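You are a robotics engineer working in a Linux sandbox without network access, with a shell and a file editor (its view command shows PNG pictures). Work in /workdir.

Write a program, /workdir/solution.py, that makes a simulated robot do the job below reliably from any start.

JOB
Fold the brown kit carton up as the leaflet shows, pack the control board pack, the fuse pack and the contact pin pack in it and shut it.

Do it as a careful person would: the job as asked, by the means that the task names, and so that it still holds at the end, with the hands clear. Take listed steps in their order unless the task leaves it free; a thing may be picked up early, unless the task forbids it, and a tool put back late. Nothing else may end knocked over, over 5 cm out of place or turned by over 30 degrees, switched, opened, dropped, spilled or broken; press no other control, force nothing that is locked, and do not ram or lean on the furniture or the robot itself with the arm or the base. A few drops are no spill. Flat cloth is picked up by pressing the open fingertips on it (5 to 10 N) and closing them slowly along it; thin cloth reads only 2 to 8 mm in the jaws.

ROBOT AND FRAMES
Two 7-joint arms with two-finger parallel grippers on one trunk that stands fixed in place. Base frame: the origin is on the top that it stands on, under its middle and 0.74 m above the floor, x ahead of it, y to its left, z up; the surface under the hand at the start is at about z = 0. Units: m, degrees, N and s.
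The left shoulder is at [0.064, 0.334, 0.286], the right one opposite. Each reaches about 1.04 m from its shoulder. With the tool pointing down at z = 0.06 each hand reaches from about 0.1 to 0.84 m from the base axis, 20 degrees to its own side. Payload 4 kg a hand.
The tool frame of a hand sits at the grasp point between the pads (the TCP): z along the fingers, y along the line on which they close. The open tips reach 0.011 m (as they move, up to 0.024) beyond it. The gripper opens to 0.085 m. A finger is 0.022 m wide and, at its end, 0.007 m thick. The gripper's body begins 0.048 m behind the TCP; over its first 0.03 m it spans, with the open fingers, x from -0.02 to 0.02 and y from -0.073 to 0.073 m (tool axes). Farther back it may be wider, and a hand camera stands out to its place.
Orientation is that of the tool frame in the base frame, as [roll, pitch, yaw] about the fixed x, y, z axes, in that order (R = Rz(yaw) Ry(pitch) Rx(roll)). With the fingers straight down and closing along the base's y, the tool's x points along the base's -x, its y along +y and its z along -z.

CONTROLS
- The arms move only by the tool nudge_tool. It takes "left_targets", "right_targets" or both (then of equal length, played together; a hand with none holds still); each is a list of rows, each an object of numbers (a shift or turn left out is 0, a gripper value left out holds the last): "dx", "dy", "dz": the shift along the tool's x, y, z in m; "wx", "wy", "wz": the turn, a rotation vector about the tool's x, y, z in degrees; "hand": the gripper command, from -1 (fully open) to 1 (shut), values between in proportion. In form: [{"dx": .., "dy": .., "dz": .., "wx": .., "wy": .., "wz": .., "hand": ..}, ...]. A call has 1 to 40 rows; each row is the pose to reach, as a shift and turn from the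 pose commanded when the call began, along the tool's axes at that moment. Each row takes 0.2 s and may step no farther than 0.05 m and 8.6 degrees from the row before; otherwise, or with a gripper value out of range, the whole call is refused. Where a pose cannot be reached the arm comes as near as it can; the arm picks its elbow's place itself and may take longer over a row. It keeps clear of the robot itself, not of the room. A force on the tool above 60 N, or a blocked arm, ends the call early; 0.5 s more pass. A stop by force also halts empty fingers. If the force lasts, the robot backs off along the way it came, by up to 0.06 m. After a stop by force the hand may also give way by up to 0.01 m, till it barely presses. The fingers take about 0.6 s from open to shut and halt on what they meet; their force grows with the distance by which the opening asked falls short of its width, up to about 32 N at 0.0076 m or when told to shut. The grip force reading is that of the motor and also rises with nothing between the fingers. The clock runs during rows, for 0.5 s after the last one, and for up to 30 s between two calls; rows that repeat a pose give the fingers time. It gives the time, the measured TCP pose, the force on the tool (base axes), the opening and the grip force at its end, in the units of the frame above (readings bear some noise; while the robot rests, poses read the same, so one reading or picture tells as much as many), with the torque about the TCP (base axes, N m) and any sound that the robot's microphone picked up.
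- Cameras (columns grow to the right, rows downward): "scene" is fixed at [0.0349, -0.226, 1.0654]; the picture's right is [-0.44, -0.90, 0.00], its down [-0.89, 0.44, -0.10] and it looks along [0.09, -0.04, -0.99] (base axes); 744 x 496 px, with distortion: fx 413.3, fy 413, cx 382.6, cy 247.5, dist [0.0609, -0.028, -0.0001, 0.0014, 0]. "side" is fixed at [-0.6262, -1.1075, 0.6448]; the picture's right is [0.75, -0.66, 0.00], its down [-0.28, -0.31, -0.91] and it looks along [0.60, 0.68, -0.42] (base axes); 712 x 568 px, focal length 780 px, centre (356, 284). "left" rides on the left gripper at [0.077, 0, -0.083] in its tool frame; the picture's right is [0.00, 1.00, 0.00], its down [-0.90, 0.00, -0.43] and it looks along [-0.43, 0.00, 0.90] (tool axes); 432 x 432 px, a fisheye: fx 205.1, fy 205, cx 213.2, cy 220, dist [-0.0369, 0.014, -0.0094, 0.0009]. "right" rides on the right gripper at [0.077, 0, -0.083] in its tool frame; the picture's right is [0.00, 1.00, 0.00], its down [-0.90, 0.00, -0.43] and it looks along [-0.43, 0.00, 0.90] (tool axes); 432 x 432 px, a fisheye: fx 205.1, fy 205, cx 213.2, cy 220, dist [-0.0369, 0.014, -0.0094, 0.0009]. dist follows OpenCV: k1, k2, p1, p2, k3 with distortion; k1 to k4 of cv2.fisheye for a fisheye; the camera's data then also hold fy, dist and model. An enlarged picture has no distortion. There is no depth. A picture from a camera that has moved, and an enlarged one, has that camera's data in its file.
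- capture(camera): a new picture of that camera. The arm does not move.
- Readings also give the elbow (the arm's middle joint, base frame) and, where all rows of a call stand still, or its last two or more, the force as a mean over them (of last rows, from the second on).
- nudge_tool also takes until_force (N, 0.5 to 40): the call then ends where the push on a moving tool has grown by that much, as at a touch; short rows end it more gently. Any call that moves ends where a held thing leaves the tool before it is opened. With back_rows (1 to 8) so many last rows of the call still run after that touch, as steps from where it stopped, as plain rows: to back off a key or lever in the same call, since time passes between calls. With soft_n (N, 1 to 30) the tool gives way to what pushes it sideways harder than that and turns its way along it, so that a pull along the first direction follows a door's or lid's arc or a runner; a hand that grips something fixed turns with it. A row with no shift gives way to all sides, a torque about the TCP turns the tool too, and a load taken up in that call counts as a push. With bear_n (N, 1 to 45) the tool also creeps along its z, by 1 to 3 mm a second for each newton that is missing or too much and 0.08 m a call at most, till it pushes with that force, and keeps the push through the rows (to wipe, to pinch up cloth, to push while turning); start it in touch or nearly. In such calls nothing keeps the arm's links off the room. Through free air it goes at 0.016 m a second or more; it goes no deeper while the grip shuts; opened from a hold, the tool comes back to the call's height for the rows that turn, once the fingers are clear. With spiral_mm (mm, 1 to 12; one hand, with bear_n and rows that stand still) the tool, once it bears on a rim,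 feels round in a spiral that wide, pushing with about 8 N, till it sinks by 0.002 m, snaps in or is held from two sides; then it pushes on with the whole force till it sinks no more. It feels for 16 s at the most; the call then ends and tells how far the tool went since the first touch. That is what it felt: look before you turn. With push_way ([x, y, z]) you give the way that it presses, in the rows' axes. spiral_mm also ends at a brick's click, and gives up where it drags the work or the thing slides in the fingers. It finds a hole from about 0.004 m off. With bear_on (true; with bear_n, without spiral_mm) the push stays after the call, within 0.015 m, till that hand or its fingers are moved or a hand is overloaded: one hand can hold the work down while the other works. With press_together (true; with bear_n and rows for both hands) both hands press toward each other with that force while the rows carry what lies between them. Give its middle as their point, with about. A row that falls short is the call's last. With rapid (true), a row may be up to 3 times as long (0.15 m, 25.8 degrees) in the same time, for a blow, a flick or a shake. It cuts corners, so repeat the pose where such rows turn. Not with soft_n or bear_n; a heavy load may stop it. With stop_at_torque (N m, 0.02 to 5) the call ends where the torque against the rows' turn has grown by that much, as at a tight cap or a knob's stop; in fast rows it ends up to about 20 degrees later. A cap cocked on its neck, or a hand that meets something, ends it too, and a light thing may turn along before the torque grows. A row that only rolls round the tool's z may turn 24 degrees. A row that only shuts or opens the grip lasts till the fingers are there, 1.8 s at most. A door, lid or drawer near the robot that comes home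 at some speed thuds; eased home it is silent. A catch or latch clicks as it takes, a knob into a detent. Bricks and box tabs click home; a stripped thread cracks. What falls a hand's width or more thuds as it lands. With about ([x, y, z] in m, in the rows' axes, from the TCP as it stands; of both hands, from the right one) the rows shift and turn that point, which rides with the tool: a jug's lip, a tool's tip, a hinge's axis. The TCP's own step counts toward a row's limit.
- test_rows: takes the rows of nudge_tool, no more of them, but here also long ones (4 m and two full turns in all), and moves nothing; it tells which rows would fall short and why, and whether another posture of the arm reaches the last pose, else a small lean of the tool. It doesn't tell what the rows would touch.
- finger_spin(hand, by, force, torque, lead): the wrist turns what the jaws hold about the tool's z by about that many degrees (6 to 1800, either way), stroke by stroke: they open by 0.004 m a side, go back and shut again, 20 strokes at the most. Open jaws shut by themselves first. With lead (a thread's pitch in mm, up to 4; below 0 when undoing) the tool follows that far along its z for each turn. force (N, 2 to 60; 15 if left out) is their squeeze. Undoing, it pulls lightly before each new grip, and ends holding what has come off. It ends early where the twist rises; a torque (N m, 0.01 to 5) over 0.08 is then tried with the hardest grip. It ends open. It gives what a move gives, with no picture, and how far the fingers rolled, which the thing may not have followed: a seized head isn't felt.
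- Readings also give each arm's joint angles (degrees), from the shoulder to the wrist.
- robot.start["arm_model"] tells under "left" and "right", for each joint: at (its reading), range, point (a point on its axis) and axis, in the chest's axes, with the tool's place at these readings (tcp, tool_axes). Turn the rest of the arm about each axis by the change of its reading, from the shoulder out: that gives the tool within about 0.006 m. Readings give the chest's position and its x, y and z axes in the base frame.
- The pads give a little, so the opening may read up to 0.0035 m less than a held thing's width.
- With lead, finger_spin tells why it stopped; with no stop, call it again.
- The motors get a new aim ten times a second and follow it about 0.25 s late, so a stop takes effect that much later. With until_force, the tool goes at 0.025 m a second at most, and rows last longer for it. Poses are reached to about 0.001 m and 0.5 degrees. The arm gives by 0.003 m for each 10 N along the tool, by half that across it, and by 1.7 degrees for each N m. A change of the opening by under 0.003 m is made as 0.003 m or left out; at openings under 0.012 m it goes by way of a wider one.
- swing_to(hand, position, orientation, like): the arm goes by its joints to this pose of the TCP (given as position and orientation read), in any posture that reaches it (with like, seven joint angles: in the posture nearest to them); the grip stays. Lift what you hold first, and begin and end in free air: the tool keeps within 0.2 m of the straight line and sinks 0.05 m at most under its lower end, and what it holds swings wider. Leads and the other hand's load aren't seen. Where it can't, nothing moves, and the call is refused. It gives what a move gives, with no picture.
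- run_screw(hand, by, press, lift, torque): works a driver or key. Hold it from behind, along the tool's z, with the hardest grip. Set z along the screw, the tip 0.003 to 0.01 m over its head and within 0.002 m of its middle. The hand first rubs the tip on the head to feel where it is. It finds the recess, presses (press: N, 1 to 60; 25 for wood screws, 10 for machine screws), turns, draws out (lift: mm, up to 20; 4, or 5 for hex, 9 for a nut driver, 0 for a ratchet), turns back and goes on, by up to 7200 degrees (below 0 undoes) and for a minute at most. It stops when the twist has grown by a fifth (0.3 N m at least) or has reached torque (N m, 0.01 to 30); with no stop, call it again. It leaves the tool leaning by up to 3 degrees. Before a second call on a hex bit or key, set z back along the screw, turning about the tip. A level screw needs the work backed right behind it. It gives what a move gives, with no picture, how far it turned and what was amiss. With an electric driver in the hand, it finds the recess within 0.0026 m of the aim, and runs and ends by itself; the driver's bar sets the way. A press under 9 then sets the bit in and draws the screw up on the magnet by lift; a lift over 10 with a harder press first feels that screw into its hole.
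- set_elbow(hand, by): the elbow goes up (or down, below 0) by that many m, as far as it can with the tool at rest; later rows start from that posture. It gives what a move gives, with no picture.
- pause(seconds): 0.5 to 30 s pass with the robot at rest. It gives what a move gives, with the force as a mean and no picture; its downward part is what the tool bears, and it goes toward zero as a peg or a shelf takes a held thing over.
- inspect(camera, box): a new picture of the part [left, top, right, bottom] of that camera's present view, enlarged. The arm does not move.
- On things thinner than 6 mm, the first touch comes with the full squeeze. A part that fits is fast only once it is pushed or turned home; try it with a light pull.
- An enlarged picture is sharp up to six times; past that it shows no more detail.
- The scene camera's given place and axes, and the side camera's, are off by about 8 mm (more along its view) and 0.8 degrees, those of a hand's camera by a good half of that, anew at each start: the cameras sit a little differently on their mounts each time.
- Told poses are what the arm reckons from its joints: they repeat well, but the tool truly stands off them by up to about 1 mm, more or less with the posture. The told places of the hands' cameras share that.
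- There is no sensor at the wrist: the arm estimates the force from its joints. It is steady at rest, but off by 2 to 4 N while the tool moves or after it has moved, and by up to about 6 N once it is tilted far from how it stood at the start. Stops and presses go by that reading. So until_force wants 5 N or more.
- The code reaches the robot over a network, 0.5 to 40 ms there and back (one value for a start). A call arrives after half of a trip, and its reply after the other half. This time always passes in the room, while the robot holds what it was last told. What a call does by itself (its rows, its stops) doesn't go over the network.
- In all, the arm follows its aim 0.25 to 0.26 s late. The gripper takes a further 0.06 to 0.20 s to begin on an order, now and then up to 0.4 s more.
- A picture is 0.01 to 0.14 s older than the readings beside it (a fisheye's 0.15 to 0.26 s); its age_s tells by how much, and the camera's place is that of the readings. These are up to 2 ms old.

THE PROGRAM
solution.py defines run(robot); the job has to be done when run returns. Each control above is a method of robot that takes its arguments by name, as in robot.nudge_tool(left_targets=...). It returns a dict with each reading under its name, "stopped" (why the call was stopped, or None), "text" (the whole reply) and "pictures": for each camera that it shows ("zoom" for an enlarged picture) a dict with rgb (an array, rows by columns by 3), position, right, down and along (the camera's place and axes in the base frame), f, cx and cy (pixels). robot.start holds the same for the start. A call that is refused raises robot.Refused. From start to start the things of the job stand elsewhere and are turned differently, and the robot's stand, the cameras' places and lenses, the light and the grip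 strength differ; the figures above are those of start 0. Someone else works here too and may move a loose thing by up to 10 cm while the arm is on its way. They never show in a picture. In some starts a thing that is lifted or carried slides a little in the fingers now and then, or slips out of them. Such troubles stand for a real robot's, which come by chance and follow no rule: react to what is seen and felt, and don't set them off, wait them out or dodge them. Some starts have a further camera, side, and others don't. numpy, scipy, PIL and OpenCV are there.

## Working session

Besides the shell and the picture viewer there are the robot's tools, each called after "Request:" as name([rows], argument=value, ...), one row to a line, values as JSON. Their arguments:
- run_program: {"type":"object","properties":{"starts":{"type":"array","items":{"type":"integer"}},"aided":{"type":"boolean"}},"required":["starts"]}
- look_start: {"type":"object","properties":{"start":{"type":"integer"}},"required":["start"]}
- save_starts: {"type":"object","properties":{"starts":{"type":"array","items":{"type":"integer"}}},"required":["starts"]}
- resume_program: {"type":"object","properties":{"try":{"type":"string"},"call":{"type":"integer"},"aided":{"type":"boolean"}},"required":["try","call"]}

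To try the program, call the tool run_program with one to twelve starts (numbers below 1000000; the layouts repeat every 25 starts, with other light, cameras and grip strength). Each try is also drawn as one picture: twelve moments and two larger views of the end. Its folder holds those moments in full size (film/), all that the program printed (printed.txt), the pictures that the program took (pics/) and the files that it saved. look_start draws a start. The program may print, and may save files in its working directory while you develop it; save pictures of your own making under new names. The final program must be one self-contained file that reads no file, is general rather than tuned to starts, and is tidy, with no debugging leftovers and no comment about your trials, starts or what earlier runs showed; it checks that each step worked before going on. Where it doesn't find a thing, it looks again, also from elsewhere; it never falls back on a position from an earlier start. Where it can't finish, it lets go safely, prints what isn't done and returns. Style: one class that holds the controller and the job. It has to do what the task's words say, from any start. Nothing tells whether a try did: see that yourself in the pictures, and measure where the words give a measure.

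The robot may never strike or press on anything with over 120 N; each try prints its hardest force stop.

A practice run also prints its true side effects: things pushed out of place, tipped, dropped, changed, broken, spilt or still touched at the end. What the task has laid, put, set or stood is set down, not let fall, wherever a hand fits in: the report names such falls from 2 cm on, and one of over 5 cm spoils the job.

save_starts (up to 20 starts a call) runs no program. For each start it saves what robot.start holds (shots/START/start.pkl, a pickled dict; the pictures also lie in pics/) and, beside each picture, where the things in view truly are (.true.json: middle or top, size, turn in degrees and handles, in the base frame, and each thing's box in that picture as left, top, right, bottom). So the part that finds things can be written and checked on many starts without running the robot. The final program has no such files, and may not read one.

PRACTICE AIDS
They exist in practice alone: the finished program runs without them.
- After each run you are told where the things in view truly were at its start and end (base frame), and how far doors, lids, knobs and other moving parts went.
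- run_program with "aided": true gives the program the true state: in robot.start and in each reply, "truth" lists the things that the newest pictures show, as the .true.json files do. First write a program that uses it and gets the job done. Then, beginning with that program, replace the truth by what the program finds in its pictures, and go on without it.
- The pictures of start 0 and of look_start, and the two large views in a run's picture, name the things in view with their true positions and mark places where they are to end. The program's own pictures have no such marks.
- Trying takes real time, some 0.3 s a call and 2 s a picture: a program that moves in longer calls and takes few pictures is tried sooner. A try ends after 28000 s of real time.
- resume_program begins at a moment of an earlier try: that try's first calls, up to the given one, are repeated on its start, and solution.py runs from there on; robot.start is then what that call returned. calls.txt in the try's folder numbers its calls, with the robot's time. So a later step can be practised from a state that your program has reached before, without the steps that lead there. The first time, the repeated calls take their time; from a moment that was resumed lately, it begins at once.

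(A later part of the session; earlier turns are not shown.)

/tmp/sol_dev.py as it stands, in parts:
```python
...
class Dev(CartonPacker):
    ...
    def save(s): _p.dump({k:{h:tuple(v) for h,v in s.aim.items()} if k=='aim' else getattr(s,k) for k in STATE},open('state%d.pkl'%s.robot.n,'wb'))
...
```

View /workdir/runs/088_start225/film.png

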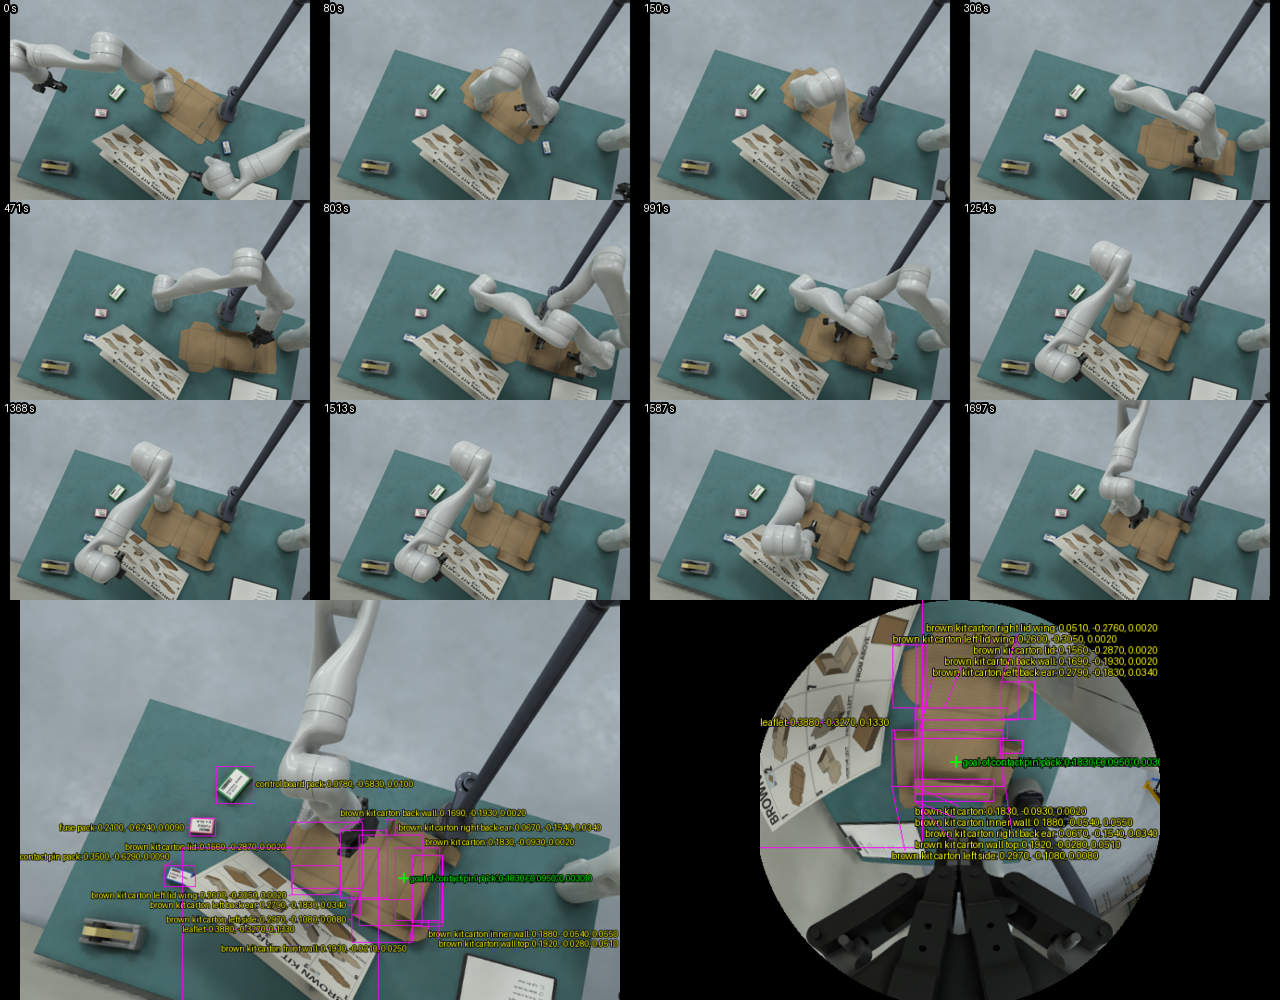

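View /workdir/runs/088_start235/film.png

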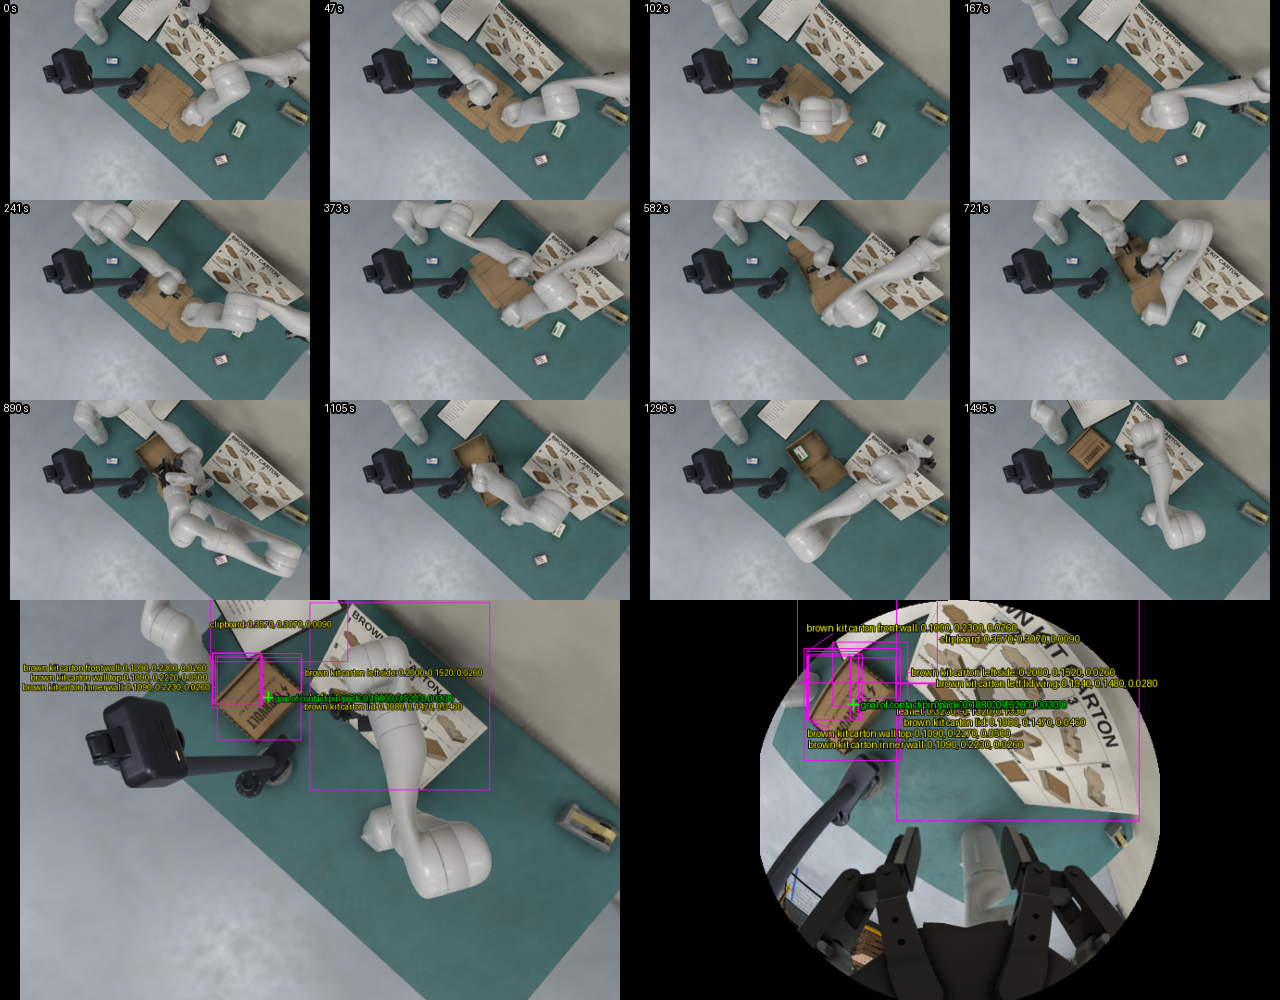

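```bash
cd /workdir/runs/088_start235; ls pics | grep -i scene | grep png | tail -12; tail -60 calls.txt | cut -c1-160
python3 - <<'E'
import glob
from PIL import Image, ImageDraw
fs=sorted(f for f in glob.glob('pics/*scene*.png'))[-6:]
W,H=620,413
im=Image.new('RGB',(W*3,H*2))
for i,f in enumerate(fs):
    t=Image.open(f).convert('RGB').resize((W,H)); ImageDraw.Draw(t).text((5,5),f,fill=(255,0,0)); im.paste(t,((i%3)*W,(i//3)*H))
im.save('/tmp/m235.png')
E
```

```text
000_scene.png
010_scene.png
012_scene.png
090_scene.png
114_scene.png
137_scene.png
728_scene.png
925_scene.png
806 1391.1 s nudge_tool
807 1392.2 s nudge_tool
808 1393.8 s nudge_tool
809 1396.8 s nudge_tool
810 1399.1 s nudge_tool
811 1401.4 s nudge_tool
812 1402.5 s nudge_tool
813 1403.8 s nudge_tool
814 1408.3 s pause
815 1411.2 s nudge_tool
816 1412.2 s pause
817 1412.2 s capture
818 1412.3 s capture
819 1416.3 s swing_to
820 1418.5 s swing_to
821 1420.7 s swing_to
822 1421.8 s pause
823 1421.8 s capture
824 1421.8 s capture
825 1423.1 s nudge_tool
826 1424.2 s nudge_tool
827 1430.5 s nudge_tool
828 1432.4 s nudge_tool
829 1433.4 s pause
830 1433.4 s capture
831 1433.5 s capture
832 1434.7 s swing_to
833 1435.8 s nudge_tool
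834 1436.8 s pause
835 1436.8 s capture
836 1436.8 s capture
837 1438.2 s nudge_tool
838 1439.3 s nudge_tool
839 1442.4 s nudge_tool
840 1444.3 s nudge_tool
841 1445.3 s pause
842 1445.3 s capture
843 1445.3 s capture
844 1446.4 s nudge_tool
845 1448.7 s swing_to
846 1450.8 s swing_to
847 1454.0 s swing_to
848 1456.9 s swing_to
849 1460.0 s swing_to
850 1463.0 s swing_to
851 1465.2 s swing_to
852 1467.5 s swing_to
853 1468.6 s nudge_tool
854 1471.1 s nudge_tool
855 1472.2 s nudge_tool
856 1480.7 s nudge_tool
857 1485.4 s nudge_tool
858 1487.0 s nudge_tool
859 1489.3 s nudge_tool
860 1491.9 s swing_to
861 1492.9 s pause
862 1493.0 s capture
863 1494.0 s pause
864 1494.0 s capture
865 1495.0 s nudge_tool
```

```bash
cd /workdir/runs/088_start235; ls pics | grep png | tail -30
python3 - <<'E'
import glob
from PIL import Image, ImageDraw
fs=sorted(f for f in glob.glob('pics/*.png'))[-15:]
W,H=380,380
im=Image.new('RGB',(W*5,H*3))
for i,f in enumerate(fs):
    t=Image.open(f).convert('RGB'); t.thumbnail((W,H)); ImageDraw.Draw(t).text((5,5),f,fill=(255,0,0)); im.paste(t,((i%5)*W,(i//5)*H))
im.save('/tmp/m235.png')
E
```

```text
768_right.png
783_left.png
784_right.png
790_right.png
798_right.png
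801_right.png
812_left.png
813_right.png
819_right.png
825_right.png
828_right.png
835_left.png
836_right.png
842_right.png
854_left.png
855_right.png
860_left.png
861_right.png
877_left.png
878_right.png
883_left.png
884_right.png
890_left.png
891_right.png
895_left.png
896_right.png
903_left.png
904_right.png
923_right.png
925_scene.png
```

View /tmp/m235.png

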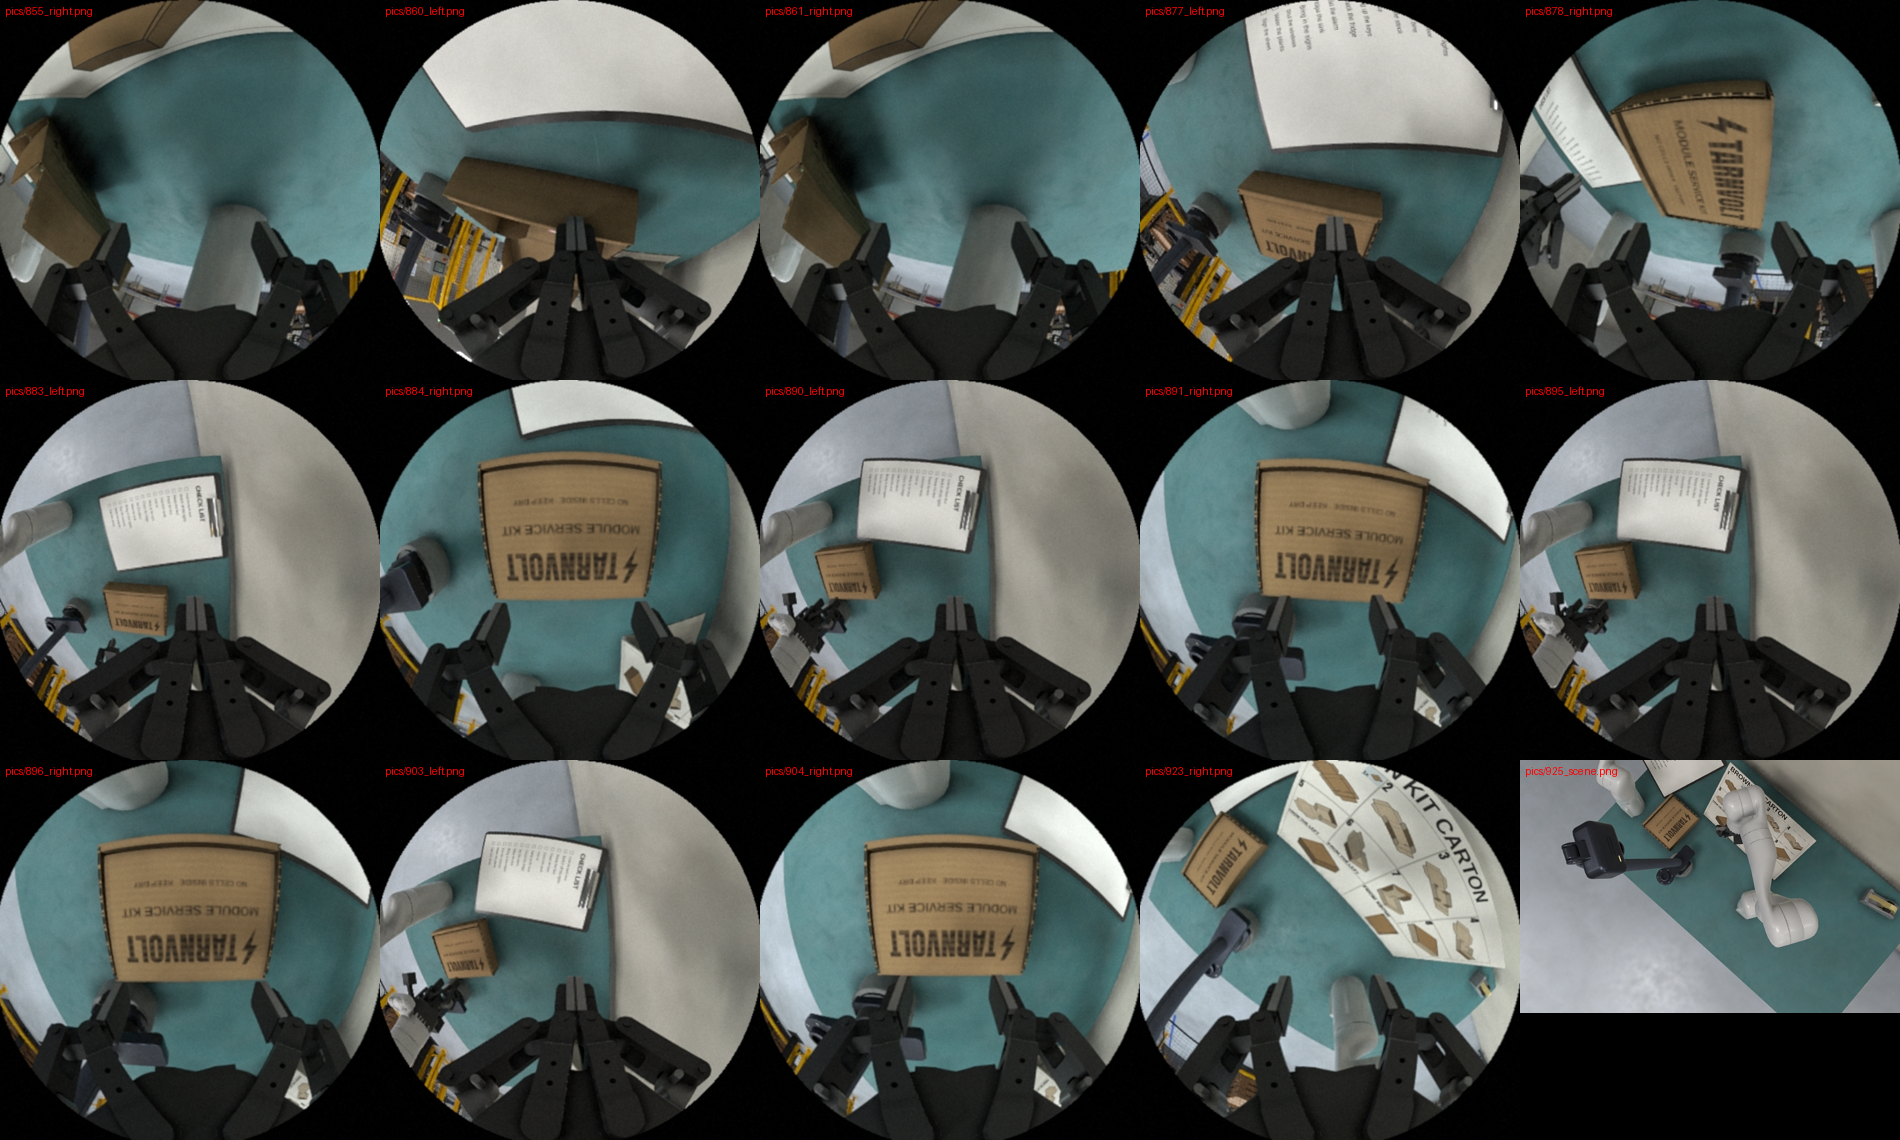

